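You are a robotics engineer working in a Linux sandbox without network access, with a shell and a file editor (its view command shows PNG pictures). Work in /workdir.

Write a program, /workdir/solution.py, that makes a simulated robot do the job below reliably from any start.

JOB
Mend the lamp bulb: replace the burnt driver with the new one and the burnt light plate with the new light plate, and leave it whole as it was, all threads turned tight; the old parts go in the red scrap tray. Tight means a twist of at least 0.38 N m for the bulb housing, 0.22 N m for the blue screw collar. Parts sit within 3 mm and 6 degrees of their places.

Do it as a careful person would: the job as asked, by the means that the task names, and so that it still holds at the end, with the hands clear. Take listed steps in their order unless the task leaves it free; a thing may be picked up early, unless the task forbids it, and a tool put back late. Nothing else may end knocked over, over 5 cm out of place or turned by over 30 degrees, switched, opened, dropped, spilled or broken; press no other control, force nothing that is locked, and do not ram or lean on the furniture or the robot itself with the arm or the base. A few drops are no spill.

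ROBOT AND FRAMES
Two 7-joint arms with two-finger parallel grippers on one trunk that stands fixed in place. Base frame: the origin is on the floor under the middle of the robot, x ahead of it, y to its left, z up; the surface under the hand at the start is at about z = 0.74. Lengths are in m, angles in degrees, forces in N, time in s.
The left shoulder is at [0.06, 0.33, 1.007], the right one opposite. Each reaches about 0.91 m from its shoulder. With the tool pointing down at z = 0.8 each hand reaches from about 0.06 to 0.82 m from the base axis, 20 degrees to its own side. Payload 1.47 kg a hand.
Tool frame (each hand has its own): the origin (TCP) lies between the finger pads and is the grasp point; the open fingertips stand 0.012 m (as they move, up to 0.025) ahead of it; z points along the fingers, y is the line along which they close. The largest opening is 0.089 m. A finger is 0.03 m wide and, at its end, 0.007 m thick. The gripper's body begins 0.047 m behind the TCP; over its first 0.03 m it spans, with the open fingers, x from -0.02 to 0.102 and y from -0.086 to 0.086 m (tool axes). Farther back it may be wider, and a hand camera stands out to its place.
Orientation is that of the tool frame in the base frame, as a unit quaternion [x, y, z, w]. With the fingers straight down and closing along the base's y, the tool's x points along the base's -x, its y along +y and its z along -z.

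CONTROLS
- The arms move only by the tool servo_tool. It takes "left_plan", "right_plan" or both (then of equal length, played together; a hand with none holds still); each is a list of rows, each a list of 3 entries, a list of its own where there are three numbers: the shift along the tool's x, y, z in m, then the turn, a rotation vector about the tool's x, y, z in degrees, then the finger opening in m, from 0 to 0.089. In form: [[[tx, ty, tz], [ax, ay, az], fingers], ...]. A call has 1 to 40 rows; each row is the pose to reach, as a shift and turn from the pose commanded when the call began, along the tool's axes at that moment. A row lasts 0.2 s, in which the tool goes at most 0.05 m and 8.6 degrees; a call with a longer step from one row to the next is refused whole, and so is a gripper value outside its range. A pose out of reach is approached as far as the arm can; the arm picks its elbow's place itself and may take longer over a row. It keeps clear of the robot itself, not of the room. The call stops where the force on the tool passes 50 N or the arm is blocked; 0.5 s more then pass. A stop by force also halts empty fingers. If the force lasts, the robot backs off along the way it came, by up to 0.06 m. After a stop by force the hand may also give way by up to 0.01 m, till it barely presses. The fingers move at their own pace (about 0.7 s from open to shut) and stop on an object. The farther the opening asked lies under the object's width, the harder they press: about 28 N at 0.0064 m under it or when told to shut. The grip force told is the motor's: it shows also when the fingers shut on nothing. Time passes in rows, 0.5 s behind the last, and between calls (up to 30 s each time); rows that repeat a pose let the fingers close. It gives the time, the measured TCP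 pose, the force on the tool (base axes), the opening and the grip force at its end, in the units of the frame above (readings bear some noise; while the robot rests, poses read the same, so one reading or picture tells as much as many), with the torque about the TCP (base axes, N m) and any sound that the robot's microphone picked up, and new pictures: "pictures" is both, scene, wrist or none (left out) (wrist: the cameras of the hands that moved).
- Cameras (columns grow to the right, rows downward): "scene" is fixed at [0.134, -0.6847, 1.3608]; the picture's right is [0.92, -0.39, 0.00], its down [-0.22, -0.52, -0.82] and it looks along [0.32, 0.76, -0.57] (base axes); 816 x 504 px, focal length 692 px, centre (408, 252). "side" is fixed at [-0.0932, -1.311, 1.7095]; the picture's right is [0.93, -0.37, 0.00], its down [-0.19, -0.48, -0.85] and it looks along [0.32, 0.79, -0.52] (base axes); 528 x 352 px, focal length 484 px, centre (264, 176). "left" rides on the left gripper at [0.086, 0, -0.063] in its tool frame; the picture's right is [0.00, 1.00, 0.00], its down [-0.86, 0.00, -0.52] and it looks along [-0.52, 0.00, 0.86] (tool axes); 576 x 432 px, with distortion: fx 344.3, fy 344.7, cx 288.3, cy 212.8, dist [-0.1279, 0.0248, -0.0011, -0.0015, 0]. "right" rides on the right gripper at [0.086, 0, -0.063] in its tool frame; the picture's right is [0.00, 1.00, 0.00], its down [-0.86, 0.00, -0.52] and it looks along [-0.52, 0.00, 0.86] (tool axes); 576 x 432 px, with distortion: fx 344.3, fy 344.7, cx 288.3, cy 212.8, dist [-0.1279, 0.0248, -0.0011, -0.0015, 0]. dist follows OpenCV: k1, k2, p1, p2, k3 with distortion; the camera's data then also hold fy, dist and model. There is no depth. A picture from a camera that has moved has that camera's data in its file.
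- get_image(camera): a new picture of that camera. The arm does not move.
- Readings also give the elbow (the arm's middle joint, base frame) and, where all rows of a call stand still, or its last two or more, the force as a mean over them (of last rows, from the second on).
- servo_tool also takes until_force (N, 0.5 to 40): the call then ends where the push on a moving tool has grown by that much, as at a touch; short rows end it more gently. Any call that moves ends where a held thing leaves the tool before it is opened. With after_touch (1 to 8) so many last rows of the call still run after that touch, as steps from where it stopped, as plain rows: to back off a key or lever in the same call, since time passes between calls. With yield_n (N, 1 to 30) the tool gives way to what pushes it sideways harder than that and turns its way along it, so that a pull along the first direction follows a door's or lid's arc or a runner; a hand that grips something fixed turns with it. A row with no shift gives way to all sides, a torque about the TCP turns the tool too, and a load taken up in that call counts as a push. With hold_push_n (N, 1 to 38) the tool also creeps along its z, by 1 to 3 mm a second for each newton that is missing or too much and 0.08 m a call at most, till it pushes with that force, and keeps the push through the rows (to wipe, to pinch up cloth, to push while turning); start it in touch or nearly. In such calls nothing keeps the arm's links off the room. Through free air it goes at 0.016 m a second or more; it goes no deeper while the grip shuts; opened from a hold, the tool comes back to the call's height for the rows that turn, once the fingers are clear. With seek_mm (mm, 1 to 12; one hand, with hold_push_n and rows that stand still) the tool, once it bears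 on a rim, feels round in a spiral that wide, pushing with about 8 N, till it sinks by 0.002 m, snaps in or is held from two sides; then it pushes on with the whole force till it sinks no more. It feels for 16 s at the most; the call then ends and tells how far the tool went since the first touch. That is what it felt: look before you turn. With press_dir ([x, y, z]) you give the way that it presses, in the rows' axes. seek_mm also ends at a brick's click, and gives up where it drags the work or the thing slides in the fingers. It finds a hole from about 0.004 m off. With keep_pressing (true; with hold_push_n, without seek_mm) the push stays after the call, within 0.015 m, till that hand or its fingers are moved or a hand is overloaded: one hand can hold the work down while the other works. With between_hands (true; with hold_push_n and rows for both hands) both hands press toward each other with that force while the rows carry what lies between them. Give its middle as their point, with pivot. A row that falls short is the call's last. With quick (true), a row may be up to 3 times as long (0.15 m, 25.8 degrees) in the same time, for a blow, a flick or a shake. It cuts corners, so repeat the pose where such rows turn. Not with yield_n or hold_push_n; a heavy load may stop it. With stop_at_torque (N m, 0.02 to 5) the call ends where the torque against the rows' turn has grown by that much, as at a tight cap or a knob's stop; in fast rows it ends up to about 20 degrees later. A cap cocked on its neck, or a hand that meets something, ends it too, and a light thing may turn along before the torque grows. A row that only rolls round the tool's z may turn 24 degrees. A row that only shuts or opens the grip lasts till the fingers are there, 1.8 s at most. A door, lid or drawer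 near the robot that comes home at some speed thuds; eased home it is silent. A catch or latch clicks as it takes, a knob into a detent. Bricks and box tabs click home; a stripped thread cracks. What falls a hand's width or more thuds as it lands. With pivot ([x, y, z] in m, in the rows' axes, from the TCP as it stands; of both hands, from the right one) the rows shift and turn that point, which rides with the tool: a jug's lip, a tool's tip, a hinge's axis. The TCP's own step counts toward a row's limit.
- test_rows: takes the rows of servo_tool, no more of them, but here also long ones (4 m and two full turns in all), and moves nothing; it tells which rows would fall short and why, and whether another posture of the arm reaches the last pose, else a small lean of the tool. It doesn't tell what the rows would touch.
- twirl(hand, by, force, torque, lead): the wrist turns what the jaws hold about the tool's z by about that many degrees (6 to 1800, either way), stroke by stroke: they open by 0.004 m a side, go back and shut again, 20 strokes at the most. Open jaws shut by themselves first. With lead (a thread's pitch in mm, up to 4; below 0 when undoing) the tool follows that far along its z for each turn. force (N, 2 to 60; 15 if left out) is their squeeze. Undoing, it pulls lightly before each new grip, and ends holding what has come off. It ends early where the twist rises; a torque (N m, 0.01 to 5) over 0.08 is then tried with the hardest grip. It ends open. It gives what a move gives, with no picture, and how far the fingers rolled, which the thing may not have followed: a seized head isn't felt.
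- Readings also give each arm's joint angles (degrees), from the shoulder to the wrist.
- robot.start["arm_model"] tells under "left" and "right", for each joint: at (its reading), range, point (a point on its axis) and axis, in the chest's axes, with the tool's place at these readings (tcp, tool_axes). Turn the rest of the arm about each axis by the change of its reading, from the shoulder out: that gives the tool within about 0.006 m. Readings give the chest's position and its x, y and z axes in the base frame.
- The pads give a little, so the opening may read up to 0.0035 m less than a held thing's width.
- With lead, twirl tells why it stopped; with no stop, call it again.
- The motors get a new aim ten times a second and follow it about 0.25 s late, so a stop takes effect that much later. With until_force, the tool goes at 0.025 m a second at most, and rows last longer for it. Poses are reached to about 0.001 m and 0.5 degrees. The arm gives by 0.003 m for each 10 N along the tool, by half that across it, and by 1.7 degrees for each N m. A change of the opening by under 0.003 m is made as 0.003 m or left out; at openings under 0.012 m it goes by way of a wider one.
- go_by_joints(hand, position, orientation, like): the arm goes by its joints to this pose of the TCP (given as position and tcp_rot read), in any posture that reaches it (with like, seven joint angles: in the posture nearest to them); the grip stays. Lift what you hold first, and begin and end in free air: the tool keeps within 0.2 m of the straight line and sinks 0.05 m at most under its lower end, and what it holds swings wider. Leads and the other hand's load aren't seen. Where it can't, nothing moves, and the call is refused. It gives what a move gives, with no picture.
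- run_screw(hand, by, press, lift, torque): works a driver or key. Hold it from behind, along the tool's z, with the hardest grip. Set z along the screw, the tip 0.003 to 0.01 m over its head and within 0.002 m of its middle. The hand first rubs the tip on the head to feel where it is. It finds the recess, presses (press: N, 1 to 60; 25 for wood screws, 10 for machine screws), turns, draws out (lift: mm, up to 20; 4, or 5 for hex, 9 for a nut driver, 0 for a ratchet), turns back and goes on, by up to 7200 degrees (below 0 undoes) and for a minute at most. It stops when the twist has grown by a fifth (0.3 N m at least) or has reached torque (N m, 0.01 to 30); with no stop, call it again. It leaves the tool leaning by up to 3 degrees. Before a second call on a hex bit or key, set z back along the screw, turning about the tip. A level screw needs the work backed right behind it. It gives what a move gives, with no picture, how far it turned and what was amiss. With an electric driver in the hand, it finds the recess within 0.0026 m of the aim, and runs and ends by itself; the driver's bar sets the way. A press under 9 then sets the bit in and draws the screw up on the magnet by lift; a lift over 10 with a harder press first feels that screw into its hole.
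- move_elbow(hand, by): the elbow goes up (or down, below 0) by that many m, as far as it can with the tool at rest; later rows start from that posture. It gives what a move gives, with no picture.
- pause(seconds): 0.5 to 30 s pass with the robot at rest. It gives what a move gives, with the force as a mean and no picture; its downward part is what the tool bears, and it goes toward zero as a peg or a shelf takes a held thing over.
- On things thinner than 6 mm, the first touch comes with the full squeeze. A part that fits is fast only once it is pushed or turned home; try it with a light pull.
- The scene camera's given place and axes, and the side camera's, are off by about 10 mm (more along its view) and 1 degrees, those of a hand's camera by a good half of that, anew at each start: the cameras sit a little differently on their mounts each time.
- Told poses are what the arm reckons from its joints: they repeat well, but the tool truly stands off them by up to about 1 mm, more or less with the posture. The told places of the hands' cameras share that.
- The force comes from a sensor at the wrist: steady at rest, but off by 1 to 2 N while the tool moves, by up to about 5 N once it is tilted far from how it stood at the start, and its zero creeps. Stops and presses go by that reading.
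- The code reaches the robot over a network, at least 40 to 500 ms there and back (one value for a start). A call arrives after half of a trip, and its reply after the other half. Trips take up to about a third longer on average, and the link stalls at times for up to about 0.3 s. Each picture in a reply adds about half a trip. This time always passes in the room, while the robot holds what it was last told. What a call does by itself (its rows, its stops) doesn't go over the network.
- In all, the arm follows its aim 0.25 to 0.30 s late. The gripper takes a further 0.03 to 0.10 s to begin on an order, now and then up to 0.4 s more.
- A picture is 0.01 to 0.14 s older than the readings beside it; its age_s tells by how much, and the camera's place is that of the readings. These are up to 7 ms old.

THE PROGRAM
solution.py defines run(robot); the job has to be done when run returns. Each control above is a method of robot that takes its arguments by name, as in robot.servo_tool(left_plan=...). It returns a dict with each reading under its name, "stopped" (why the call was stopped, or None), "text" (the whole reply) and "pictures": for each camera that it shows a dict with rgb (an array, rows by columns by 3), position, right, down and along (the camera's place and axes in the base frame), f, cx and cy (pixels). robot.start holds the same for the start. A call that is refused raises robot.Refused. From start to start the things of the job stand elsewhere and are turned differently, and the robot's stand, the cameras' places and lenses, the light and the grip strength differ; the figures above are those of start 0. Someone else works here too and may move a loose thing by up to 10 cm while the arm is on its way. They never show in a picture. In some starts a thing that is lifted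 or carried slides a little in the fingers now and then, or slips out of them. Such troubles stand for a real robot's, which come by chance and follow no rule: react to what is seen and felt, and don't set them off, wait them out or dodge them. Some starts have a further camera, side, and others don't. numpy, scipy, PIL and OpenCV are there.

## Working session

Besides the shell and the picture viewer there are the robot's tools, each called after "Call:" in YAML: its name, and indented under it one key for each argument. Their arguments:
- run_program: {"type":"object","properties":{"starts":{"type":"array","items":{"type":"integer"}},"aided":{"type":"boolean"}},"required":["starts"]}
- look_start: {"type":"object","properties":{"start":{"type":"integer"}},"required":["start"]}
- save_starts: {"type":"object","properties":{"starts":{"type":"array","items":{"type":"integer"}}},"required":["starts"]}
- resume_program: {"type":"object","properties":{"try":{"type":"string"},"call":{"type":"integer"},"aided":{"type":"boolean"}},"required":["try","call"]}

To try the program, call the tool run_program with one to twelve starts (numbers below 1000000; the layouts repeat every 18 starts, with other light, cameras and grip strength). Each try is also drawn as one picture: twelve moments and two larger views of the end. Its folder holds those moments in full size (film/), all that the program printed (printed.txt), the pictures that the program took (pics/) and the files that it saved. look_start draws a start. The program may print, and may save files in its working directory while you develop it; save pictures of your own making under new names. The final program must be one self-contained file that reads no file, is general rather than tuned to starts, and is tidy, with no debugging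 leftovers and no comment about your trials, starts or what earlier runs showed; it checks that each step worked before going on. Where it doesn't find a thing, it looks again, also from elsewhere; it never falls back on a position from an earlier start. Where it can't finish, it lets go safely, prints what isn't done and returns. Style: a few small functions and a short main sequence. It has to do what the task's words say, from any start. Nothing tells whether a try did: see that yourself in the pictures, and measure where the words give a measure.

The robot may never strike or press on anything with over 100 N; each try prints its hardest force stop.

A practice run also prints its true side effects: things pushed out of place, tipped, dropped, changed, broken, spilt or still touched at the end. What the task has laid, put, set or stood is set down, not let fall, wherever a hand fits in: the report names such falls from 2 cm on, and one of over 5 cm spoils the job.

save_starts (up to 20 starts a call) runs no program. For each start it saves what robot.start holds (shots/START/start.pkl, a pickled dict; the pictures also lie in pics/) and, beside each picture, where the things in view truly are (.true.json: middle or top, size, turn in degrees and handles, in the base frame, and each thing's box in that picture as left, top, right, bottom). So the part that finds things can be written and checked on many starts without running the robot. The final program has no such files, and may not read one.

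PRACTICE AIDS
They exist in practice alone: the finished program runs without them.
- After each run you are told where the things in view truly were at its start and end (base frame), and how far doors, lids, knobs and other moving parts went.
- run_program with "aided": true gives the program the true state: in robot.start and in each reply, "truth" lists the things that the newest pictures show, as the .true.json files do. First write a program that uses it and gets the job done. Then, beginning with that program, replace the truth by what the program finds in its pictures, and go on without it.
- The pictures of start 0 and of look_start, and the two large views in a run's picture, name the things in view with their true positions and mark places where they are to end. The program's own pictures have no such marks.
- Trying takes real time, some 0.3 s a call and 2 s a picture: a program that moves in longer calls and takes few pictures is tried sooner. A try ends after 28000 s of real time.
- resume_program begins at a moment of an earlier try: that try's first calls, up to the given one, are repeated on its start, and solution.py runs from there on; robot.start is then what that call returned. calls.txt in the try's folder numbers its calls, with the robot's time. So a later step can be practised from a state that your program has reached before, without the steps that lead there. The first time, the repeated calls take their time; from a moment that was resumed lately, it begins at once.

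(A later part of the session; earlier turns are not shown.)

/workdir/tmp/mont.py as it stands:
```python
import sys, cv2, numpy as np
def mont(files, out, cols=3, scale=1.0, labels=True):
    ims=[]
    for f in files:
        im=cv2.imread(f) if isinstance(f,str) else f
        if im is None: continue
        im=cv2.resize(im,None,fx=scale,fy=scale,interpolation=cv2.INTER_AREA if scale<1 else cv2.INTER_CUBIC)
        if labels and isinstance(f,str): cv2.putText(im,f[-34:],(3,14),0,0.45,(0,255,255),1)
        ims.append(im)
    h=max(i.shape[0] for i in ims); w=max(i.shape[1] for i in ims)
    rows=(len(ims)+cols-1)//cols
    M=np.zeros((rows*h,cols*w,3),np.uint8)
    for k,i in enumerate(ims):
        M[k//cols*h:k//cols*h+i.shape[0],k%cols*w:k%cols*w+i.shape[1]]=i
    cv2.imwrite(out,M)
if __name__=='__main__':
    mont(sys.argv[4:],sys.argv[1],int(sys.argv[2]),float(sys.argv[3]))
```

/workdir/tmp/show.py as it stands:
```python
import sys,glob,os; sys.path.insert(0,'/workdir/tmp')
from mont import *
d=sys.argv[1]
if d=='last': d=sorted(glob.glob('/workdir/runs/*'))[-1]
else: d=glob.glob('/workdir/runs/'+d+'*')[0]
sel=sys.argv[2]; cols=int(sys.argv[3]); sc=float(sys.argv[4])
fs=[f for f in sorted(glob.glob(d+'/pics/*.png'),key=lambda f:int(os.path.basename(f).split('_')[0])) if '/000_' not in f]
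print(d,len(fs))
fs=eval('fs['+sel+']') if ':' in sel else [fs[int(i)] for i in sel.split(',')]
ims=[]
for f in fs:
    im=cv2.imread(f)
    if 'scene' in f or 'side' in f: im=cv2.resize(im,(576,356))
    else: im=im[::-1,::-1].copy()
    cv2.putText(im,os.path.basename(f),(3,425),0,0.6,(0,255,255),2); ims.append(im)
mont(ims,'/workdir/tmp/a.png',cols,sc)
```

```bash
cd /workdir; cut -c1-200 runs/014_start0/log.txt | grep -v "reflector\|dipole" | sed -n '20,235p'
```

```text
13 R t29  n8 [ 0.501  -0.2012  1.1507] y-10.2 l0.2 F[0.2, -0.1, 0.2] T[0.02, 0.04, 0.0] o0.0888 g0 j[0, 93, -154] 
14 image right
15 R t31  n3 [ 0.4557 -0.2138  1.0999] y-10.1 l0.3 F[0.2, -0.1, 0.1] T[0.01, 0.03, 0.01] o0.0888 g0 j[-1, 84, -153] 
16 R t34  n14 [ 0.2905 -0.5605  1.1016] y-105.0 l-0.0 F[0.1, 0.2, 0.0] T[-0.03, 0.02, 0.0] o0.0888 g0 j[-11, 88, -108] 
17 R t36 move_elbow n0 [ 0.2906 -0.5603  1.1015] y-105.0 l-0.0 F[0.2, 0.0, 0.0] T[-0.01, 0.03, 0.0] o0.0888 g0 j[-6, 87, -114] by:0.2000 right hand out of reach, approached as far as the arm can: row 
18 L t37  n2 [0.29   0.5599 1.1001] y-254.9 l0.1 F[-0.1, -0.2, -0.1] T[0.03, -0.02, 0.0] o0.0888 g0 j[-8, 88, -111] 
19 L t41  n14 [0.2494 0.2495 1.1509] y10.0 l-0.6 F[0.0, 0.2, -0.2] T[-0.02, 0.01, 0.0] o0.0888 g0 j[4, 104, -154] 
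20 image left
21 L t43  n7 [0.27   0.0501 1.1499] y-19.8 l0.0 F[-0.1, 0.2, -0.2] T[-0.03, -0.01, 0.0] o0.0888 g0 j[9, 94, -156] 
22 image left
23 L t46  n8 [0.501  0.2002 1.1512] y9.8 l0.1 F[-0.2, 0.2, 0.1] T[-0.04, -0.03, -0.01] o0.0888 g0 j[0, 93, -154] 
24 image left
25 L t48  n3 [0.4562 0.2126 1.0998] y9.8 l0.2 F[0.0, 0.1, 0.1] T[0.0, 0.0, 0.01] o0.0888 g0 j[1, 84, -155] 
26 L t52  n14 [0.2901 0.56   1.1026] y-255.0 l0.1 F[0.1, 0.1, -0.1] T[-0.01, 0.01, 0.0] o0.0888 g0 j[-7, 88, -112] 
27 L t53 move_elbow n0 [0.2902 0.5599 1.1026] y-255.1 l0.1 F[0.0, 0.0, 0.0] T[0.0, 0.01, 0.0] o0.0888 g0 j[-7, 88, -112] by:0.2000 left hand out of reach, approached as far as the arm can: row 1
# spot bulb ([ 0.4219 -0.0923] 0 0.0000 0.0000 0.5300) ([ 0.4424 -0.0813] 0 0.0000 0.0000 0.8400) ([ 0.4592 -0.0812] 0 0.0000 0.0000 0.5500) ([ 0.4514 -0.0649] 0 0.0000 0.0000 0.4200) ([ 0.4241 -0.067
# spot scrap tray ([0.3447 0.066 ] -3 0.0000 0.0000 0.7600) ([0.3311 0.0848] 87 0.0000 0.0000 0.9800) ([0.3328 0.0862] 88 0.0000 0.0000 0.9800) ([0.3321 0.088 ] 87 0.0000 0.0000 0.9700)
# spot new driver ([ 0.5134 -0.1632] 191 90 0 0.6100) ([ 0.4989 -0.167 ] -14 0.0000 0.0000 0.6300) ([ 0.5008 -0.1657] 4 0.0000 0.0000 0.7600) ([ 0.502 -0.17 ] 52 0.0000 0.0000 0.4400)
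# spot new light plate ([ 0.3671 -0.226 ] 0 0.0000 0.0000 0.8900) ([ 0.3676 -0.2266] 0 0.0000 0.0000 0.8800) ([ 0.4719 -0.0309] 0 0.0000 0.0000 0.7300) ([ 0.612  -0.1145] 0 0.0000 0.0000 0.8000) ([0.1
# base [ 0.4424 -0.0813  0.74  ] 0.0000
# ==== step remove_diffuser
28 R t61  n18 [ 0.4423 -0.082   0.9576] y-227.0 l-0.0 F[-0.1, -0.3, -0.3] T[0.03, 0.0, 0.01] o0.0888 g0 j[33, 70, 55] 
29 R t62  n2 [ 0.4422 -0.0806  0.9609] y-226.9 l-0.0 F[0.0, 0.1, 0.1] T[-0.02, 0.0, 0.01] o0.0888 g0 j[33, 70, 55] 
30 image right
# bulb [ 0.4459 -0.0801  0.74  ]
31 R t64  n2 [ 0.4422 -0.0806  0.9609] y-226.9 l-0.0 F[0.0, 0.0, 0.0] T[0.0, 0.0, 0.01] o0.0888 g0 j[33, 70, 55] 
32 R t65  n3 [ 0.4462 -0.0808  0.9168] y-226.9 l-0.0 F[0.2, 0.1, 0.0] T[-0.02, 0.04, 0.01] o0.0888 g0 j[36, 64, 53] 
33 R t68  n10 [ 0.4457 -0.0802  0.8823] y-226.9 l-0.0 F[-0.1, 0.1, 0.1] T[-0.03, -0.01, 0.01] o0.0888 g0 j[39, 59, 52] until_force:4
34 R t70  n2 [ 0.4455 -0.0802  0.8825] y-226.9 l-0.0 F[-0.6, -0.4, 0.4] T[-0.04, 0.02, 0.01] o0.0577 g26 j[39, 60, 52] 
35 R t72  n9 [ 0.4464 -0.0794  0.9055] y-226.9 l-0.0 F[0.0, -0.2, -0.3] T[0.03, 0.01, 0.0] o0.0577 g26 j[37, 62, 53]  heard: pop
      T white diffuser c[0.446, -0.079, 0.9] yaw -90.0 tilt 0 z[0.876, 0.924]
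36 R t74  n2 [ 0.4463 -0.0798  0.9297] y-226.9 l-0.0 F[0.0, 0.1, -0.4] T[-0.02, 0.0, 0.0] o0.0577 g27 j[35, 66, 54] 
      T white diffuser c[0.446, -0.079, 0.924] yaw -90.0 tilt 0 z[0.9, 0.948]
# free spot [ 0.29 -0.09  0.74] 0.0863
37 R t77  n12 [ 0.2898 -0.0893  0.93  ] y-150.5 l-0.4 F[0.1, 0.0, -0.3] T[0.01, 0.02, 0.01] o0.0577 g26 j[32, 66, -11] 
      T white diffuser c[0.289, -0.089, 0.925] yaw -13.0 tilt 0 z[0.9, 0.949]
38 R t78  n2 [ 0.2904 -0.0904  0.93  ] y-149.9 l0.4 F[0.0, 0.1, -0.4] T[-0.01, 0.01, 0.01] o0.0577 g27 j[32, 66, -11] 
      T white diffuser c[0.29, -0.091, 0.925] yaw -13.0 tilt 0 z[0.9, 0.949]
39 image right
40 R t81  n5 [ 0.2901 -0.0897  0.789 ] y-149.9 l-0.0 F[-0.2, 0.0, -0.3] T[-0.01, -0.02, 0.0] o0.0577 g26 j[33, 33, -8] 
      T white diffuser c[0.29, -0.09, 0.784] yaw -13.0 tilt 0 z[0.76, 0.808]
41 R t84  n14 [ 0.29   -0.09    0.7693] y-150.0 l0.1 F[0.2, 0.2, 0.4] T[-0.05, -0.01, 0.01] o0.0577 g26 j[30, 27, -5] until_force:3 stopped in row 13 (right hand): the force on the tool changed by as 
      T white diffuser c[0.29, -0.09, 0.764] yaw -13.0 tilt 0 z[0.74, 0.788]
# set down diffuser 0.0003
42 R t85  n2 [ 0.29   -0.09    0.7693] y-149.9 l0.1 F[0.0, 0.2, -0.3] T[-0.03, 0.0, 0.0] o0.0868 g0 j[30, 27, -5] 
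43 R t88  n6 [ 0.2888 -0.0903  0.9296] y-149.9 l-0.0 F[0.1, 0.0, -0.3] T[0.0, 0.03, 0.0] o0.0868 g0 j[31, 66, -10] 
# ==== step feel_axis
44 R t89  n2 [ 0.289  -0.0903  0.9296] y-149.9 l0.1 F[0.1, 0.1, -0.3] T[-0.01, 0.03, 0.0] o0.0868 g0 j[31, 66, -10] 
45 R t93  n18 [ 0.4465 -0.0796  0.9316] y89.8 l-0.2 F[0.0, 0.1, -0.1] T[-0.02, -0.01, 0.0] o0.0868 g0 j[42, 71, 91] 
46 R t95  n3 [ 0.4454 -0.0802  0.887 ] y-270.0 l0.1 F[0.0, 0.1, -0.1] T[-0.01, 0.0, -0.01] o0.0868 g0 j[47, 66, 89] 
47 R t98  n10 [ 0.4459 -0.0796  0.8516] y-270.0 l0.1 F[-0.1, 0.2, -0.1] T[-0.04, -0.01, 0.0] o0.0868 g0 j[51, 62, 87] until_force:4
48 R t99  n2 [ 0.4453 -0.0795  0.8517] y-270.0 l0.2 F[-2.5, 0.1, 0.8] T[-0.03, 0.04, 0.01] o0.0577 g23 j[50, 62, 87] 
# axis [ 0.4453 -0.0801  0.74  ]
49 R t100  n2 [ 0.4463 -0.0798  0.8517] y90.0 l-0.0 F[-0.3, 0.1, 0.0] T[-0.01, -0.03, 0.01] o0.0801 g0 j[51, 62, 87] 
50 R t104  n14 [ 0.445  -0.0801  0.8522] y-179.7 l-0.3 F[-0.1, 0.3, -0.3] T[-0.04, -0.02, 0.01] o0.0801 g0 j[32, 50, 9] 
51 R t105  n2 [ 0.4451 -0.0801  0.8524] y-179.7 l-0.2 F[-0.6, -0.6, 0.2] T[0.16, -0.02, 0.0] o0.0588 g25 j[32, 50, 9] 
# axis [ 0.4453 -0.0801  0.74  ]
52 R t106  n2 [ 0.445  -0.08    0.8524] y-179.7 l-0.1 F[0.0, 0.3, 0.0] T[-0.05, -0.02, 0.0] o0.0801 g0 j[32, 50, 10] 
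53 R t110  n14 [ 0.4453 -0.0801  0.8515] y89.7 l0.2 F[0.1, 0.2, -0.2] T[-0.03, 0.02, 0.01] o0.0801 g0 j[52, 62, 87] 
54 R t111  n2 [ 0.4451 -0.0797  0.8516] y89.8 l0.2 F[-0.4, 0.2, 0.0] T[-0.03, 0.03, 0.01] o0.0577 g24 j[51, 62, 87] 
# axis [ 0.4451 -0.0801  0.74  ]
55 R t112  n2 [ 0.4454 -0.0797  0.8517] y89.8 l0.2 F[0.3, 0.2, 0.0] T[-0.03, 0.04, 0.0] o0.0801 g0 j[51, 62, 87] 
# ==== step remove_collar
56 R t114  n2 [ 0.4451 -0.0799  0.8516] y89.8 l0.0 F[0.1, 0.3, 0.0] T[-0.05, 0.02, 0.0] o0.0767 g0 j[51, 62, 87] 
57 R t115  n2 [ 0.4452 -0.0797  0.8517] y88.1 l0.1 F[0.1, 0.3, -0.1] T[-0.05, 0.01, 0.01] o0.0767 g0 j[52, 62, 88] 
58 R t116  n2 [ 0.4451 -0.0797  0.8517] y88.1 l0.1 F[-0.3, 0.2, 0.0] T[-0.04, -0.01, 0.01] o0.0580 g23 j[52, 62, 88] 
59 R t120  n10 [ 0.4452 -0.08    0.8521] y-144.8 l-0.1 F[0.3, 0.4, -0.4] T[0.03, 0.0, 0.02] o0.0580 g23 j[24, 48, -20] 
      T blue screw collar c[0.445, -0.08, 0.843] yaw 37.0 tilt 0 z[0.827, 0.86]
60 R t122  n9 [ 0.4452 -0.0802  0.8532] y-32.0 l0.1 F[-1.9, 2.0, -2.7] T[0.01, -0.02, -0.02] o0.0580 g23 j[12, 45, -124] 
      T blue screw collar c[0.445, -0.08, 0.844] yaw 150.0 tilt 0 z[0.827, 0.86]
61 R t124  n2 [ 0.4456 -0.0803  0.8539] y-32.0 l0.1 F[0.1, 0.3, -0.1] T[-0.05, 0.02, 0.0] o0.0781 g0 j[12, 45, -124] 
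62 R t129  n17 [ 0.4452 -0.0801  0.8538] y-151.9 l-0.1 F[0.1, 0.2, -0.3] T[-0.03, 0.02, 0.01] o0.0781 g0 j[25, 48, -14] 
63 R t133  n17 [ 0.4451 -0.0806  0.8534] y88.1 l0.2 F[0.2, 0.0, -0.1] T[-0.01, 0.02, 0.01] o0.0781 g0 j[51, 62, 89] 
64 R t134  n2 [ 0.4453 -0.0806  0.8536] y88.1 l0.2 F[0.4, 0.1, 0.3] T[0.0, 0.01, 0.01] o0.0588 g28 j[51, 62, 89] 
65 R t137  n10 [ 0.4456 -0.08    0.8542] y-145.0 l0.1 F[2.3, 2.1, -0.1] T[-0.03, -0.04, -0.03] o0.0588 g27 j[24, 48, -20] 
      T blue screw collar c[0.445, -0.08, 0.844] yaw -83.0 tilt 0 z[0.828, 0.861]
66 R t140  n9 [ 0.4448 -0.0799  0.8547] y-32.0 l0.2 F[0.9, 2.6, 2.2] T[-0.02, -0.03, 0.0] o0.0588 g28 j[11, 45, -123] 
      T blue screw collar c[0.445, -0.08, 0.845] yaw 30.0 tilt 0 z[0.828, 0.862]
67 R t141  n2 [ 0.4443 -0.0807  0.8541] y-32.0 l0.3 F[-0.1, 0.0, -0.2] T[-0.01, -0.01, 0.0] o0.0781 g0 j[11, 46, -123] 
      T blue screw collar c[0.445, -0.08, 0.845] yaw 30.0 tilt 0 z[0.828, 0.861]
68 R t145  n17 [ 0.4451 -0.0802  0.8546] y-152.0 l-0.1 F[0.0, 0.3, -0.3] T[-0.06, 0.0, 0.0] o0.0781 g0 j[24, 48, -13] 
69 R t149  n17 [ 0.4446 -0.0799  0.8548] y88.1 l0.1 F[0.1, 0.0, -0.2] T[0.0, 0.01, -0.01] o0.0781 g0 j[50, 62, 90] 
70 R t151  n2 [ 0.4451 -0.0799  0.8551] y88.1 l0.1 F[1.6, 0.1, 0.3] T[-0.02, -0.02, -0.01] o0.0588 g26 j[50, 61, 90] 
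      T blue screw collar c[0.445, -0.08, 0.845] yaw 30.0 tilt 0 z[0.828, 0.862]
71 R t154  n10 [ 0.4452 -0.08    0.8557] y-144.9 l0.2 F[-1.2, -0.5, 2.7] T[-0.01, 0.02, -0.03] o0.0588 g28 j[22, 48, -19] 
      T blue screw collar c[0.445, -0.08, 0.846] yaw 157.0 tilt 0 z[0.829, 0.862]
72 R t156  n9 [ 0.4454 -0.08    0.8564] y-31.7 l-0.0 F[-0.4, -0.6, 3.1] T[-0.17, -0.15, -0.04] o0.0588 g27 j[12, 46, -124] 
      T blue screw collar c[0.445, -0.08, 0.846] yaw -90.0 tilt 0 z[0.83, 0.863]
73 R t157  n2 [ 0.4445 -0.08    0.8554] y-31.9 l-0.0 F[0.0, 0.2, -0.1] T[-0.04, -0.01, -0.01] o0.0776 g0 j[12, 45, -124] 
74 R t162  n18 [ 0.445  -0.0799  0.8552] y-155.9 l-0.1 F[0.1, 0.0, -0.3] T[0.0, 0.02, 0.01] o0.0776 g0 j[23, 48, -8] 
75 R t166  n17 [ 0.4454 -0.0801  0.8564] y88.1 l0.0 F[-0.1, 0.1, -0.1] T[-0.03, 0.0, 0.0] o0.0776 g0 j[49, 61, 90] 
76 R t168  n2 [ 0.4453 -0.0802  0.8564] y88.1 l0.0 F[-0.1, 0.2, 0.3] T[-0.03, 0.01, 0.0] o0.0580 g24 j[49, 61, 90] 
77 R t171  n10 [ 0.4452 -0.08    0.8573] y-144.8 l-0.1 F[0.4, 0.3, 0.0] T[-0.01, 0.0, -0.02] o0.0580 g24 j[21, 48, -18] 
      T blue screw collar c[0.445, -0.08, 0.847] yaw 37.0 tilt 0 z[0.831, 0.864]
78 R t173  n9 [ 0.4451 -0.0799  0.8578] y-31.7 l0.0 F[-0.1, 0.2, 2.5] T[-0.04, 0.01, -0.05] o0.0580 g23 j[11, 46, -124] 
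      T blue screw collar c[0.445, -0.08, 0.848] yaw 150.0 tilt 0 z[0.831, 0.864]
79 R t175  n2 [ 0.4449 -0.0799  0.8567] y-31.6 l0.0 F[0.0, 0.2, -0.2] T[-0.02, -0.01, 0.0] o0.0781 g0 j[12, 46, -124] 
80 R t179  n18 [ 0.4448 -0.0799  0.8569] y-155.8 l-0.2 F[-0.2, 0.3, 0.0] T[-0.05, -0.04, 0.0] o0.0781 g0 j[23, 48, -8] 
81 R t183  n17 [ 0.4459 -0.0809  0.8578] y88.1 l-0.0 F[-0.2, 0.1, -0.2] T[-0.02, -0.04, 0.01] o0.0781 g0 j[48, 61, 91] 
82 R t185  n2 [ 0.4454 -0.0808  0.8578] y88.2 l-0.0 F[-1.4, 0.0, 0.3] T[0.0, 0.02, 0.01] o0.0588 g28 j[48, 61, 91] 
83 R t187  n10 [ 0.4456 -0.0802  0.8585] y-145.1 l-0.5 F[0.5, 1.5, 0.0] T[0.04, -0.07, 0.0] o0.0588 g28 j[20, 47, -17] 
      T blue screw collar c[0.445, -0.08, 0.848] yaw -83.0 tilt 0 z[0.832, 0.865]
84 R t190  n9 [ 0.4446 -0.08    0.8585] y-31.6 l-0.1 F[0.1, 0.3, -0.1] T[-0.01, 0.01, 0.0] o0.0588 g27 j[11, 46, -124] 
      T blue screw collar c[0.445, -0.08, 0.849] yaw 30.0 tilt 1 z[0.832, 0.865]
85 R t193  n8 [ 0.4445 -0.0801  0.87  ] y-31.6 l0.0 F[0.0, 0.2, -0.3] T[-0.02, 0.0, -0.01] o0.0588 g27 j[9, 48, -122] until_force:5
      T blue screw collar c[0.445, -0.08, 0.86] yaw 30.0 tilt 1 z[0.843, 0.877]
86 R t194  n3 [ 0.4453 -0.0799  0.9305] y-31.6 l0.0 F[-0.2, 0.1, -0.3] T[-0.03, -0.02, -0.01] o0.0588 g28 j[1, 57, -116] 
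      T blue screw collar c[0.446, -0.08, 0.92] yaw 30.0 tilt 1 z[0.904, 0.937]
# free spot [ 0.37 -0.34  0.74] 0.0900
87 R t198  n13 [ 0.4066 -0.2094  0.9304] y-120.7 l-0.1 F[-0.1, 0.2, -0.3] T[-0.03, -0.03, -0.01] o0.0588 g28 j[-17, 59, -26] 
      T blue screw collar c[0.406, -0.21, 0.92] yaw -59.0 tilt 1 z[0.904, 0.937]
88 R t201  n13 [ 0.3697 -0.3405  0.9299] y-210.1 l-0.1 F[0.0, 0.1, -0.3] T[-0.02, 0.0, 0.0] o0.0588 g28 j[-21, 63, 46] 
      T blue screw collar c[0.369, -0.34, 0.92] yaw -148.0 tilt 0 z[0.903, 0.937]
89 R t202  n2 [ 0.37   -0.3396  0.9298] y-210.1 l0.1 F[0.0, 0.0, -0.3] T[-0.01, 0.0, 0.0] o0.0588 g28 j[-21, 62, 46] 
      T blue screw collar c[0.369, -0.339, 0.92] yaw -148.0 tilt 1 z[0.903, 0.937]
90 image right
91 R t204  n5 [ 0.3689 -0.3406  0.7854] y-210.1 l-0.1 F[-0.1, 0.1, -0.4] T[-0.02, -0.02, 0.0] o0.0588 g28 j[-18, 28, 41] 
      T blue screw collar c[0.368, -0.34, 0.776] yaw -148.0 tilt 0 z[0.759, 0.792]
92 R t208  n13 [ 0.3708 -0.3403  0.7665] y-210.1 l-0.1 F[-0.1, -0.1, 0.5] T[-0.05, -0.02, 0.0] o0.0588 g28 j[-10, 22, 36] until_force:3 stopped in row 12 (right hand): the force on the tool changed by
      T blue screw collar c[0.37, -0.34, 0.757] yaw -148.0 tilt 0 z[0.74, 0.773]
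# set down collar 0.0005
93 R t209  n2 [ 0.3707 -0.3403  0.7665] y-210.1 l-0.0 F[-0.1, 0.2, 0.0] T[-0.03, -0.02, 0.0] o0.0879 g0 j[-10, 22, 35] 
      T blue screw collar c[0.37, -0.34, 0.756] yaw -148.0 tilt 0 z[0.74, 0.773]
94 R t211  n6 [ 0.3706 -0.34    0.9306] y-209.9 l0.1 F[0.1, 0.3, -0.3] T[-0.05, 0.01, 0.01] o0.0879 g0 j[-22, 63, 47] 
# ==== step remove burnt light plate 1
95 R t213  n2 [ 0.3706 -0.34    0.9305] y-209.9 l0.2 F[0.1, 0.3, -0.3] T[-0.05, 0.02, 0.01] o0.0389 g0 j[-22, 63, 47] 
96 R t216  n10 [ 0.4453 -0.0802  0.9303] y89.8 l0.2 F[-0.2, 0.0, -0.3] T[-0.01, -0.02, 0.0] o0.0389 g0 j[0, 56, 123] 
97 R t217  n2 [ 0.4458 -0.0805  0.9105] y90.0 l-0.0 F[-0.1, -0.1, -0.2] T[0.01, -0.02, -0.01] o0.0389 g0 j[1, 54, 122] 
98 R t220  n10 [ 0.4446 -0.0802  0.8761] y90.0 l-0.0 F[0.0, 0.4, -0.2] T[-0.06, 0.0, 0.0] o0.0389 g0 j[4, 48, 120] until_force:4
99 R t221  n2 [ 0.4446 -0.0802  0.8761] y90.0 l-0.0 F[0.1, 0.4, -0.2] T[-0.07, -0.02, 0.0] o0.0140 g26 j[4, 48, 120] 
100 R t224  n9 [ 0.4456 -0.0798  0.9002] y90.0 l-0.2 F[0.1, 0.1, -0.4] T[-0.01, 0.01, 0.0] o0.0140 g26 j[2, 53, 121] 
101 R t225  n2 [ 0.4454 -0.0803  0.9304] y90.0 l-0.0 F[0.1, 0.1, -0.7] T[-0.02, 0.02, -0.01] o0.0140 g26 j[0, 57, 123] 
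102 R t228  n13 [ 0.3859 -0.0085  0.93  ] y-183.7 l-10.2 F[0.1, 0.0, -0.3] T[0.0, -0.01, -0.01] o0.0140 g27 j[-14, 49, 61] 
103 R t232  n12 [0.3317 0.0557 0.9291] y-105.0 l-19.8 F[0.0, 0.3, -0.2] T[-0.01, -0.01, 0.0] o0.0140 g26 j[1, 31, -23] 
104 R t233  n2 [0.3313 0.0572 0.9301] y-105.1 l-19.9 F[-0.1, 0.3, -0.2] T[-0.01, -0.03, 0.01] o0.0140 g26 j[2, 31, -24] 
105 image right
      T cooling cup c[0.445, -0.08, 0.842] yaw -90.0 tilt 0 z[0.83, 0.853]
      T burnt light plate c[0.333, 0.064, 0.909] yaw 75.0 tilt 20 z[0.895, 0.924]
# spot scrap tray ([0.3362 0.0895] 87 0.0000 0.0000 0.7700)
106 R t236  n5 [0.3325 0.0558 0.7927] y-104.9 l-20.1 F[-0.2, 0.2, -0.3] T[0.0, -0.04, -0.01] o0.0140 g26 j[59, 15, -70] 
      T burnt light plate c[0.334, 0.063, 0.772] yaw 75.0 tilt 20 z[0.757, 0.787]
107 R t238  n13 [0.3315 0.0564 0.7782] y-104.9 l-20.1 F[0.0, 0.1, -0.1] T[-0.02, 0.0, 0.01] o0.0140 g26 j[65, 15, -75] until_force:3 stopped in row 10 (right hand): the force on the tool changed by as
      T burnt light plate c[0.333, 0.064, 0.758] yaw 75.0 tilt 15 z[0.745, 0.771]
# set down burnt light plate 0.0052
108 R t240  n2 [0.3316 0.0565 0.7783] y-104.9 l-20.1 F[0.0, 0.2, -0.1] T[-0.02, 0.0, 0.01] o0.0440 g0 j[65, 15, -75] 
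      T burnt light plate c[0.333, 0.064, 0.751] yaw 75.0 tilt 0 z[0.744, 0.758]
109 R t242  n5 [0.3323 0.0553 0.9306] y-105.1 l-20.1 F[0.1, 0.1, 0.0] T[0.01, 0.01, 0.0] o0.0440 g0 j[-1, 30, -22] 
# ==== step remove cooling cup
110 R t243  n2 [0.3322 0.0556 0.9304] y-105.0 l-20.1 F[0.0, 0.5, 0.0] T[-0.03, -0.01, 0.0] o0.0739 g0 j[0, 31, -22] 
111 R t246  n13 [ 0.3906 -0.0149  0.9303] y-191.2 l-9.9 F[-0.2, 0.1, -0.1] T[-0.02, -0.04, -0.01] o0.0739 g0 j[-14, 50, 67] 
112 R t250  n12 [ 0.4457 -0.0802  0.9305] y-269.8 l-0.1 F[0.1, 0.2, 0.0] T[-0.02, 0.02, 0.0] o0.0739 g0 j[1, 57, 122] 
113 R t251  n2 [ 0.4457 -0.0805  0.894 ] y89.7 l0.0 F[0.0, 0.1, 0.1] T[-0.03, -0.01, -0.01] o0.0739 g0 j[5, 51, 120] 
114 R t254  n10 [ 0.4441 -0.0797  0.8586] y89.7 l0.0 F[-0.1, 0.1, -0.1] T[-0.01, -0.02, 0.0] o0.0739 g0 j[11, 46, 115] until_force:4
115 R t255  n2 [ 0.4442 -0.0797  0.8589] y89.7 l0.2 F[0.2, 0.1, 0.3] T[0.0, -0.01, 0.0] o0.0487 g25 j[11, 46, 115] 
      T cooling cup c[0.444, -0.08, 0.842] yaw -90.0 tilt 0 z[0.83, 0.853]
116 R t258  n10 [ 0.4456 -0.0798  0.8829] y89.7 l0.2 F[0.0, 0.1, -0.7] T[-0.02, -0.02, -0.01] o0.0487 g25 j[8, 50, 117] 
      T cooling cup c[0.445, -0.08, 0.866] yaw -90.0 tilt 0 z[0.854, 0.878]
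117 R t259  n3 [ 0.4456 -0.0803  0.9297] y89.7 l-0.1 F[-0.1, -0.1, -0.4] T[0.01, -0.02, -0.01] o0.0487 g25 j[0, 57, 123] 
      T cooling cup c[0.445, -0.081, 0.913] yaw -90.0 tilt 0 z[0.901, 0.924]
# free spot [0.28 0.26 0.74] 0.0863
118 R t264  n22 [0.2784 0.2598 0.93  ] y-119.7 l-0.1 F[0.0, 0.1, -0.4] T[-0.01, -0.01, 0.0] o0.0487 g25 j[18, 71, 0] 
      T cooling cup c[0.278, 0.26, 0.913] yaw 60.0 tilt 0 z[0.901, 0.925]
119 R t266  n2 [0.2805 0.2604 0.9301] y-119.7 l-0.1 F[-0.1, 0.4, -0.4] T[-0.05, -0.03, 0.0] o0.0487 g25 j[18, 72, -1] 
      T cooling cup c[0.28, 0.261, 0.913] yaw 60.0 tilt 0 z[0.902, 0.925]
120 image right
      T cooling cup c[0.28, 0.261, 0.913] yaw 60.0 tilt 0 z[0.901, 0.925]
121 R t268  n5 [0.2801 0.2598 0.7889] y-120.3 l0.1 F[0.1, 0.1, -0.2] T[-0.01, 0.01, -0.02] o0.0487 g25 j[25, 55, -4] 
      T cooling cup c[0.28, 0.26, 0.772] yaw 60.0 tilt 1 z[0.76, 0.784]
122 R t271  n13 [0.2803 0.2599 0.7682] y-120.3 l0.1 F[-0.2, 0.3, 0.2] T[-0.01, -0.05, 0.0] o0.0487 g25 j[27, 54, -6] until_force:3 stopped in row 13 (right hand): the force on the tool changed by as m
      T cooling cup c[0.28, 0.26, 0.752] yaw 60.0 tilt 0 z[0.74, 0.763]
# set down cooling cup -0.0008
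123 R t273  n2 [0.2803 0.2599 0.7682] y-120.3 l0.1 F[-0.1, 0.2, -0.1] T[-0.03, -0.02, 0.0] o0.0787 g0 j[27, 54, -6] 
      T cooling cup c[0.28, 0.26, 0.751] yaw 60.0 tilt 0 z[0.74, 0.763]
124 R t275  n6 [0.2804 0.2599 0.9313] y-120.3 l0.1 F[0.2, 0.2, -0.2] T[-0.03, 0.02, 0.0] o0.0792 g0 j[21, 73, -2] 
# ==== step remove burnt driver -1
125 R t276  n2 [0.2806 0.2601 0.9301] y-120.3 l0.2 F[0.2, 0.3, -0.2] T[-0.05, 0.02, 0.0] o0.0235 g0 j[21, 73, -2] 
126 R t281  n21 [ 0.4443 -0.0798  0.9306] y-269.8 l0.1 F[0.0, 0.4, 0.0] T[-0.05, 0.0, -0.01] o0.0235 g0 j[10, 57, 115] 
127 R t282  n3 [ 0.4456 -0.0804  0.8885] y89.8 l-0.2 F[0.1, 0.1, 0.1] T[-0.02, 0.01, 0.0] o0.0235 g0 j[18, 52, 110] 
128 R t285  n10 [ 0.4448 -0.0805  0.8593] y89.8 l-0.2 F[-0.5, -0.1, 1.2] T[-0.02, 0.02, -0.02] o0.0235 g0 j[23, 49, 106] until_force:4 stopped in row 9 (right hand): the force on the tool changed by a
# RETRY the fingers came down on the burnt driver
129 image right
      T burnt driver c[0.445, -0.08, 0.817] yaw -90.0 tilt 0 z[0.792, 0.842]
130 image scene
131 R t287  n2 [ 0.4448 -0.0806  0.8593] y89.8 l-0.2 F[0.0, 0.1, 0.1] T[-0.02, -0.01, -0.01] o0.0336 g0 j[23, 49, 106] 
132 R t289  n3 [ 0.4453 -0.08    0.9296] y89.8 l0.0 F[-0.3, 0.2, -0.3] T[-0.03, -0.05, 0.0] o0.0336 g0 j[10, 57, 116] 
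133 image right
134 image scene
# ==== step remove burnt driver -1
135 R t292  n2 [ 0.4452 -0.0803  0.9295] y89.7 l-0.1 F[-0.1, 0.0, -0.2] T[-0.01, -0.03, 0.0] o0.0235 g0 j[10, 57, 115] 
136 R t293  n3 [ 0.4444 -0.0798  0.8884] y-269.7 l-0.1 F[0.3, 0.0, 0.0] T[0.01, 0.03, 0.0] o0.0235 g0 j[17, 52, 110] 
137 R t296  n10 [ 0.4446 -0.0804  0.8593] y-269.7 l-0.2 F[-0.3, -0.2, 1.1] T[-0.02, 0.03, -0.02] o0.0241 g1 j[24, 49, 105] until_force:4 stopped in row 9 (right hand): the force on the tool changed by
# RETRY the fingers came down on the burnt driver
138 image right
139 image scene
140 R t298  n2 [ 0.4446 -0.0804  0.8593] y-269.7 l-0.2 F[0.0, 0.1, 0.0] T[-0.01, 0.0, -0.01] o0.0336 g0 j[23, 49, 105] 
141 R t299  n3 [ 0.4453 -0.0807  0.9296] y-269.8 l0.2 F[0.3, -0.1, -0.1] T[0.0, 0.04, 0.0] o0.0339 g0 j[10, 57, 115] 
142 image right
143 image scene
# ==== step remove burnt driver -1
144 R t302  n2 [ 0.4451 -0.0804  0.9297] y-269.7 l0.2 F[0.1, -0.1, 0.0] T[0.01, 0.02, 0.01] o0.0241 g0 j[10, 57, 115] 
145 R t303  n3 [ 0.4444 -0.0798  0.8882] y89.8 l-0.3 F[0.0, 0.1, -0.1] T[-0.02, 0.01, -0.02] o0.0235 g0 j[18, 52, 110] 
146 R t306  n10 [ 0.4451 -0.0797  0.8593] y89.8 l-0.4 F[-0.4, 0.0, 1.1] T[-0.02, 0.05, -0.01] o0.0241 g0 j[23, 49, 106] until_force:4 stopped in row 9 (right hand): the force on the tool changed by as
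# RETRY the fingers came down on the burnt driver
147 image right
148 image scene
149 R t308  n2 [ 0.4454 -0.081   0.8595] y89.8 l-0.4 F[0.2, 0.2, -0.2] T[-0.03, 0.03, -0.01] o0.0339 g0 j[23, 49, 106] 
150 R t309  n3 [ 0.446  -0.0805  0.9303] y89.8 l-0.2 F[0.0, 0.4, -0.1] T[-0.06, 0.0, -0.01] o0.0339 g0 j[10, 58, 115] 
151 image right
152 image scene
# ==== step remove burnt driver -1
153 R t312  n2 [ 0.446  -0.0806  0.9302] y89.8 l-0.3 F[0.1, 0.3, -0.1] T[-0.05, 0.0, -0.01] o0.0241 g0 j[10, 58, 115] 
154 R t313  n3 [ 0.4443 -0.0804  0.8877] y89.8 l0.1 F[-0.1, 0.3, 0.1] T[-0.05, -0.02, 0.0] o0.0241 g0 j[18, 52, 110] 
155 R t316  n10 [ 0.4454 -0.0797  0.8592] y89.8 l0.1 F[-0.6, -0.1, 0.9] T[0.0, -0.01, 0.0] o0.0241 g0 j[24, 49, 106] until_force:4 stopped in row 9 (right hand): the force on the tool changed by as mu
# RETRY the fingers came down on the burnt driver
156 image right
157 image scene
```

View /workdir/runs/014_start0/film.png

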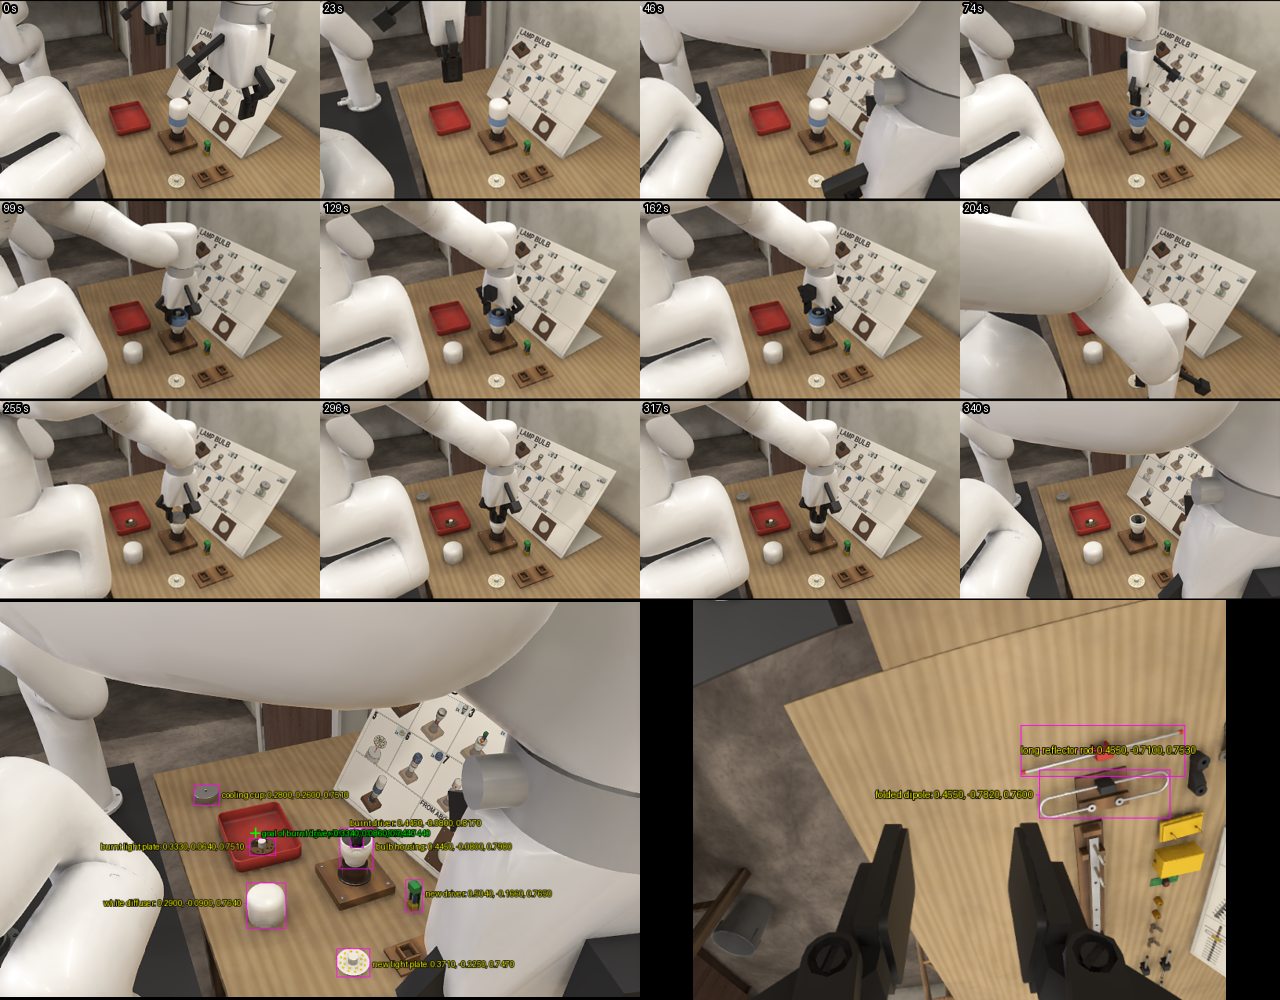

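View /workdir/runs/014_start0/room.png

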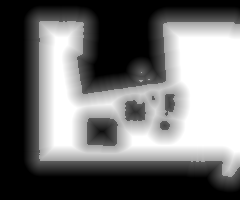

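```bash
cd /workdir; cat tmp/e5.py tmp/e6.py | cut -c1-220; cut -c1-200 runs/007_start0/printed.txt | head -30; cut -c1-200 runs/008_start0/printed.txt | head -30; python3 tmp/show.py 014 '10,16' 2 1.5
```

```text
def run(robot):
    L,a=Arm(robot,'left'),Arm(robot,'right')
    B=np.array([0.445,-0.08,0])
    a.move(B+[0,0,0.88],down(90),grip=0.026); a.move(B+[0,0,0.853],down(90),step=0.01); a.look()
    a.fingers(0.007); brief(a,'grip')
    for k in range(6):
        a.servo([[[0,0,-0.002],[0,0,0],a.grip]]*2); brief(a,'pull')
    a.move(a.p+[0,0,0.05]); ptruth(a.look()[1],['burnt d'])
    a.move([0.33,0.045,0.92]); a.move([0.33,0.045,0.82]); a.move([0.33,0.045,0.78],until_force=2,step=0.002); brief(a)
    a.fingers(0.04); a.move(a.p+[0,0,0.12]); a.fingers(0.089)
    for yaw,tilt,d in [(90,-31,0.13),(90,-10,0.14)]:
        p,R=a.cam_at([0.445,-0.08,0.81],d,yaw,tilt)
        a.move([*p[:2],0.95],R); a.move(p,R); ptruth(a.look()[1],['burnt d']); a.move(a.p+[0,0,0.04])
    D=np.array([0.504,-0.166,0])
    a.move(D+[0,0,0.93],down(92),grip=0.04); a.move(D+[0,0,0.84]); a.look(); a.move(D+[0,0,0.801],step=0.01); a.look()
    a.fingers(0.007); brief(a,'grip')
    a.move(D+[0,0,0.92]); a.move(B+[0,0,0.92],down(90)); ptruth(a.look()[1],['new d'])
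    a.move(B+[0,0,0.88]); a.look()
    a.move(B+[0,0,0.85],until_force=3,step=0.002); brief(a,'touch'); ptruth(a.look()[1],['new d'])
    for k in range(4):
        a.servo([[[0,0,0.0015],[0,0,0],a.grip]]*2); brief(a,'push')
    ptruth(a.look()[1],['new d'])
def run(robot):
    L,a=Arm(robot,'left'),Arm(robot,'right')
    B=np.array([0.445,-0.08,0])
    a.fingers(0.02); a.move(B+[0,0,0.88]); a.fingers(0.07)
    a.move(B+[0,0,0.844],down(90),step=0.01); a.fingers(0.04); brief(a,'grip housing')
    for k in range(6):
        roll(a,0.5,hold=2); brief(a,'tw')
    ptruth(a.look()[1],['hous','new d'])
    a.fingers(0.07); a.move(B+[0,0,0.9],down(90))
    C=np.array([0.42,-0.38,0])
    a.move(C+[0,0,0.9]); a.move(C+[0,0,0.769],step=0.02); a.fingers(0.044); a.move(C+[0,0,0.9]); a.move(B+[0,0,0.9]);
    a.move(B+[0,0,0.87]); a.move(B+[0,0,0.85],until_force=3,step=0.002); brief(a,'cup'); ptruth(a.look()[1],['cup'])
    a.fingers(0.06); a.move(B+[0,0,0.9],grip=0.04)
    C=np.array([0.371,-0.225,0])
    a.move(C+[0,0,0.9]); a.move(C+[0,0,0.769],step=0.02); a.fingers(0.008); a.move(C+[0,0,0.9]); a.move(B+[0,0,0.9]);
    a.move(B+[0,0,0.89]); a.move(B+[0,0,0.87],until_force=3,step=0.002); brief(a,'plate'); ptruth(a.look()[1],['new l'])
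    a.fingers(0.03); a.move(B+[0,0,0.92],grip=0.08)
    C=np.array([0.251,-0.25,0])
    a.move(C+[0,0,0.92],down(200),ang=8); a.move(C+[0,0,0.765],step=0.02); a.fingers(0.052); a.move(C+[0,0,0.92]); a.move(B+[0,0,0.92]);
    a.move(B+[0,0,0.89]); a.move(B+[0,0,0.85],until_force=3,step=0.002); brief(a,'collar'); ptruth(a.look()[1],['collar'])
    for i in range(9):
        roll(a,180,dz=0.001,per=10,stop_at_torque=0.1); brief(a,'turn')
        if a.r['stopped']: break
        a.fingers(0.07); roll(a,-180,per=22); a.fingers(0.052)
    ptruth(a.look()[1],['collar'])
grip t=275.0 [0.4443, -0.08, 0.8528] y90.2 F [0.1, 0.3, 0.0] T [-0.06, 0.02, -0.01] o 0.014 ff 28.2 
pull t=276.2 [0.4445, -0.08, 0.8551] y90.2 F [0.1, 0.3, -0.3] T [-0.05, 0.01, -0.01] o 0.014 ff 28.0 
pull t=277.5 [0.4444, -0.0799, 0.857] y90.2 F [0.0, 0.2, -0.4] T [-0.03, 0.0, 0.0] o 0.014 ff 27.6 
pull t=278.7 [0.4444, -0.0798, 0.8588] y90.2 F [0.1, 0.1, -0.4] T [-0.01, 0.01, 0.0] o 0.014 ff 28.0 
pull t=280.0 [0.4442, -0.0799, 0.8609] y90.2 F [0.2, 0.2, -0.4] T [-0.03, 0.03, 0.0] o 0.014 ff 28.2 
pull t=281.2 [0.4444, -0.0798, 0.8627] y90.2 F [0.1, 0.4, -0.4] T [-0.06, 0.01, -0.01] o 0.014 ff 28.0 
pull t=282.5 [0.4444, -0.0801, 0.8651] y90.2 F [0.1, 0.1, -0.4] T [-0.01, 0.01, -0.01] o 0.014 ff 28.5 
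    {'name': 'burnt driver', 'centre': [0.445, -0.079, 0.879], 'size': [0.018, 0.014, 0.05], 'yaw': -90.0, 'tilt': 0, 'foot_top_z': [0.854, 0.904]}
 t=291.3 [0.3301, 0.0446, 0.8047] y90.0 F [0.2, -0.1, 0.7] T [-0.05, 0.03, 0.0] o 0.014 ff 27.7 ['stopped in row 10 (right hand): the force on the tool changed by as much as was asked; the commanded p
grip t=316.6 [0.5047, -0.1654, 0.8014] y91.9 F [0.2, 0.1, -0.2] T [-0.03, 0.03, 0.0] o 0.014 ff 27.9 
    {'name': 'new driver', 'centre': [0.444, -0.081, 0.884], 'size': [0.018, 0.014, 0.05], 'yaw': -90.0, 'tilt': 1, 'foot_top_z': [0.859, 0.909]}
touch t=326.6 [0.4452, -0.0795, 0.8534] y90.2 F [0.1, 0.4, 0.4] T [0.0, 0.02, -0.01] o 0.014 ff 27.7 ['stopped in row 16 (right hand): the force on the tool changed by as much as was asked; the comman
    {'name': 'new driver', 'centre': [0.445, -0.08, 0.817], 'size': [0.018, 0.014, 0.05], 'yaw': -90.0, 'tilt': 1, 'foot_top_z': [0.792, 0.843]}
push t=328.3 [0.4453, -0.0795, 0.8534] y90.2 F [-0.6, -0.1, 2.4] T [-0.02, 0.05, -0.01] o 0.014 ff 28.0 
push t=329.6 [0.4459, -0.0796, 0.8536] y90.2 F [-2.1, -0.7, 6.9] T [-0.02, 0.12, 0.01] o 0.014 ff 27.6 
push t=330.8 [0.446, -0.0794, 0.8536] y90.2 F [-2.2, -1.6, 9.1] T [-0.04, 0.11, 0.0] o 0.014 ff 28.0 
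push t=332.1 [0.4461, -0.0795, 0.8535] y90.2 F [-3.3, -1.2, 13.3] T [-0.03, 0.13, -0.02] o 0.014 ff 28.2 
    {'name': 'new driver', 'centre': [0.446, -0.08, 0.817], 'size': [0.018, 0.014, 0.05], 'yaw': -90.0, 'tilt': 1, 'foot_top_z': [0.792, 0.842]}
grip housing t=334.7 [0.4451, -0.0804, 0.8442] y90.2 F [1.0, 0.4, 0.3] T [-0.05, 0.04, 0.0] o 0.0521 ff 28.2 
tw t=336.2 [0.4452, -0.0804, 0.8442] y90.2 F [0.8, 0.2, 0.0] T [-0.05, 0.04, 0.26] o 0.0521 ff 27.9 
tw t=337.6 [0.4452, -0.0804, 0.8442] y90.2 F [0.7, -0.2, -0.2] T [-0.06, 0.04, 0.58] o 0.0521 ff 27.9 
tw t=339.1 [0.4452, -0.0802, 0.8442] y89.6 F [0.6, 0.6, -0.1] T [-0.06, 0.01, 0.6] o 0.0521 ff 27.8 
tw t=340.5 [0.4452, -0.0802, 0.8442] y89.0 F [0.6, 0.0, -0.1] T [-0.06, 0.03, 0.57] o 0.0521 ff 28.0 
tw t=342.0 [0.4452, -0.08, 0.8442] y88.5 F [0.6, 0.3, -0.3] T [-0.02, 0.02, 0.57] o 0.0521 ff 28.2 
tw t=343.4 [0.4452, -0.08, 0.8442] y87.9 F [0.6, -0.2, -0.2] T [-0.03, 0.03, 0.55] o 0.0521 ff 27.9 
    {'name': 'new driver', 'centre': [0.445, -0.08, 0.817], 'size': [0.018, 0.014, 0.05], 'yaw': -90.0, 'tilt': 0, 'foot_top_z': [0.792, 0.842]}
    {'name': 'bulb housing', 'centre': [0.445, -0.08, 0.798], 'size': [0.052, 0.052, 0.072], 'yaw': -90.0, 'tilt': 0, 'foot_top_z': [0.762, 0.834]}
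cup t=363.9 [0.4449, -0.08, 0.8598] y90.0 F [-0.1, 0.2, 0.4] T [-0.02, 0.04, 0.0] o 0.0487 ff 16.0 ['stopped in row 8 (right hand): the force on the tool changed by as much as was asked; the commanded
    {'name': 'cooling cup', 'centre': [0.445, -0.08, 0.842], 'size': [0.049, 0.049, 0.023], 'yaw': -90.0, 'tilt': 0, 'foot_top_z': [0.83, 0.853]}
plate t=382.2 [0.4452, -0.0805, 0.8742] y90.1 F [-0.1, 0.1, 0.2] T [-0.03, 0.0, 0.0] o 0.0487 ff 27.3 ['stopped in row 11 (right hand): the force on the tool changed by as much as was asked; the comma
    {'name': 'new light plate', 'centre': [0.444, -0.08, 0.849], 'size': [0.047, 0.045, 0.014], 'yaw': -138.0, 'tilt': 0, 'foot_top_z': [0.842, 0.856]}
collar t=405.0 [0.4451, -0.0797, 0.8629] y-159.9 F [-0.1, 0.2, 0.5] T [-0.04, -0.02, -0.02] o 0.0588 ff 27.5 ['stopped in row 16 (right hand): the force on the tool changed by as much as was asked; th
    {'name': 'blue screw collar', 'centre': [0.445, -0.08, 0.854], 'size': [0.059, 0.058, 0.033], 'yaw': -144.0, 'tilt': 0, 'foot_top_z': [0.837, 0.871]}
turn t=410.5 [0.4446, -0.0792, 0.863] y20.1 F [0.4, 0.9, 2.5] T [0.03, -0.04, -0.02] o 0.0588 ff 27.0 
turn t=421.5 [0.4452, -0.0793, 0.8621] y20.0 F [-0.5, 0.2, 2.7] T [0.0, -0.04, 0.0] o 0.0588 ff 26.9 
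turn t=432.8 [0.445, -0.0797, 0.8608] y19.9 F [-0.9, -0.3, 2.7] T [-0.03, 0.03, -0.01] o 0.0588 ff 27.6 
turn t=443.9 [0.445, -0.0793, 0.8601] y20.1 F [-0.4, 0.1, 2.8] T [0.02, 0.0, -0.01] o 0.0588 ff 27.0 
turn t=455.0 [0.445, -0.0797, 0.859] y20.0 F [0.3, 0.8, 2.3] T [0.0, -0.05, -0.01] o 0.0588 ff 27.6 
turn t=466.0 [0.4451, -0.0798, 0.8581] y20.0 F [0.0, 0.4, 2.7] T [-0.07, -0.04, 0.0] o 0.0588 ff 27.0 
turn t=477.1 [0.4449, -0.0788, 0.8566] y20.1 F [0.0, 0.8, 2.3] T [-0.01, -0.03, -0.02] o 0.0588 ff 26.8 
turn t=488.0 [0.4452, -0.0793, 0.8563] y20.2 F [0.4, 0.3, 2.4] T [-0.04, -0.03, 0.0] o 0.0588 ff 27.7 
turn t=499.2 [0.4452, -0.0797, 0.8548] y20.0 F [0.0, 0.9, 2.4] T [-0.03, -0.03, -0.01] o 0.0588 ff 27.4 
    {'name': 'blue screw collar', 'centre': [0.444, -0.08, 0.854], 'size': [0.059, 0.058, 0.033], 'yaw': 35.0, 'tilt': 0, 'foot_top_z': [0.838, 0.871]}
/workdir/runs/014_start0 31
```

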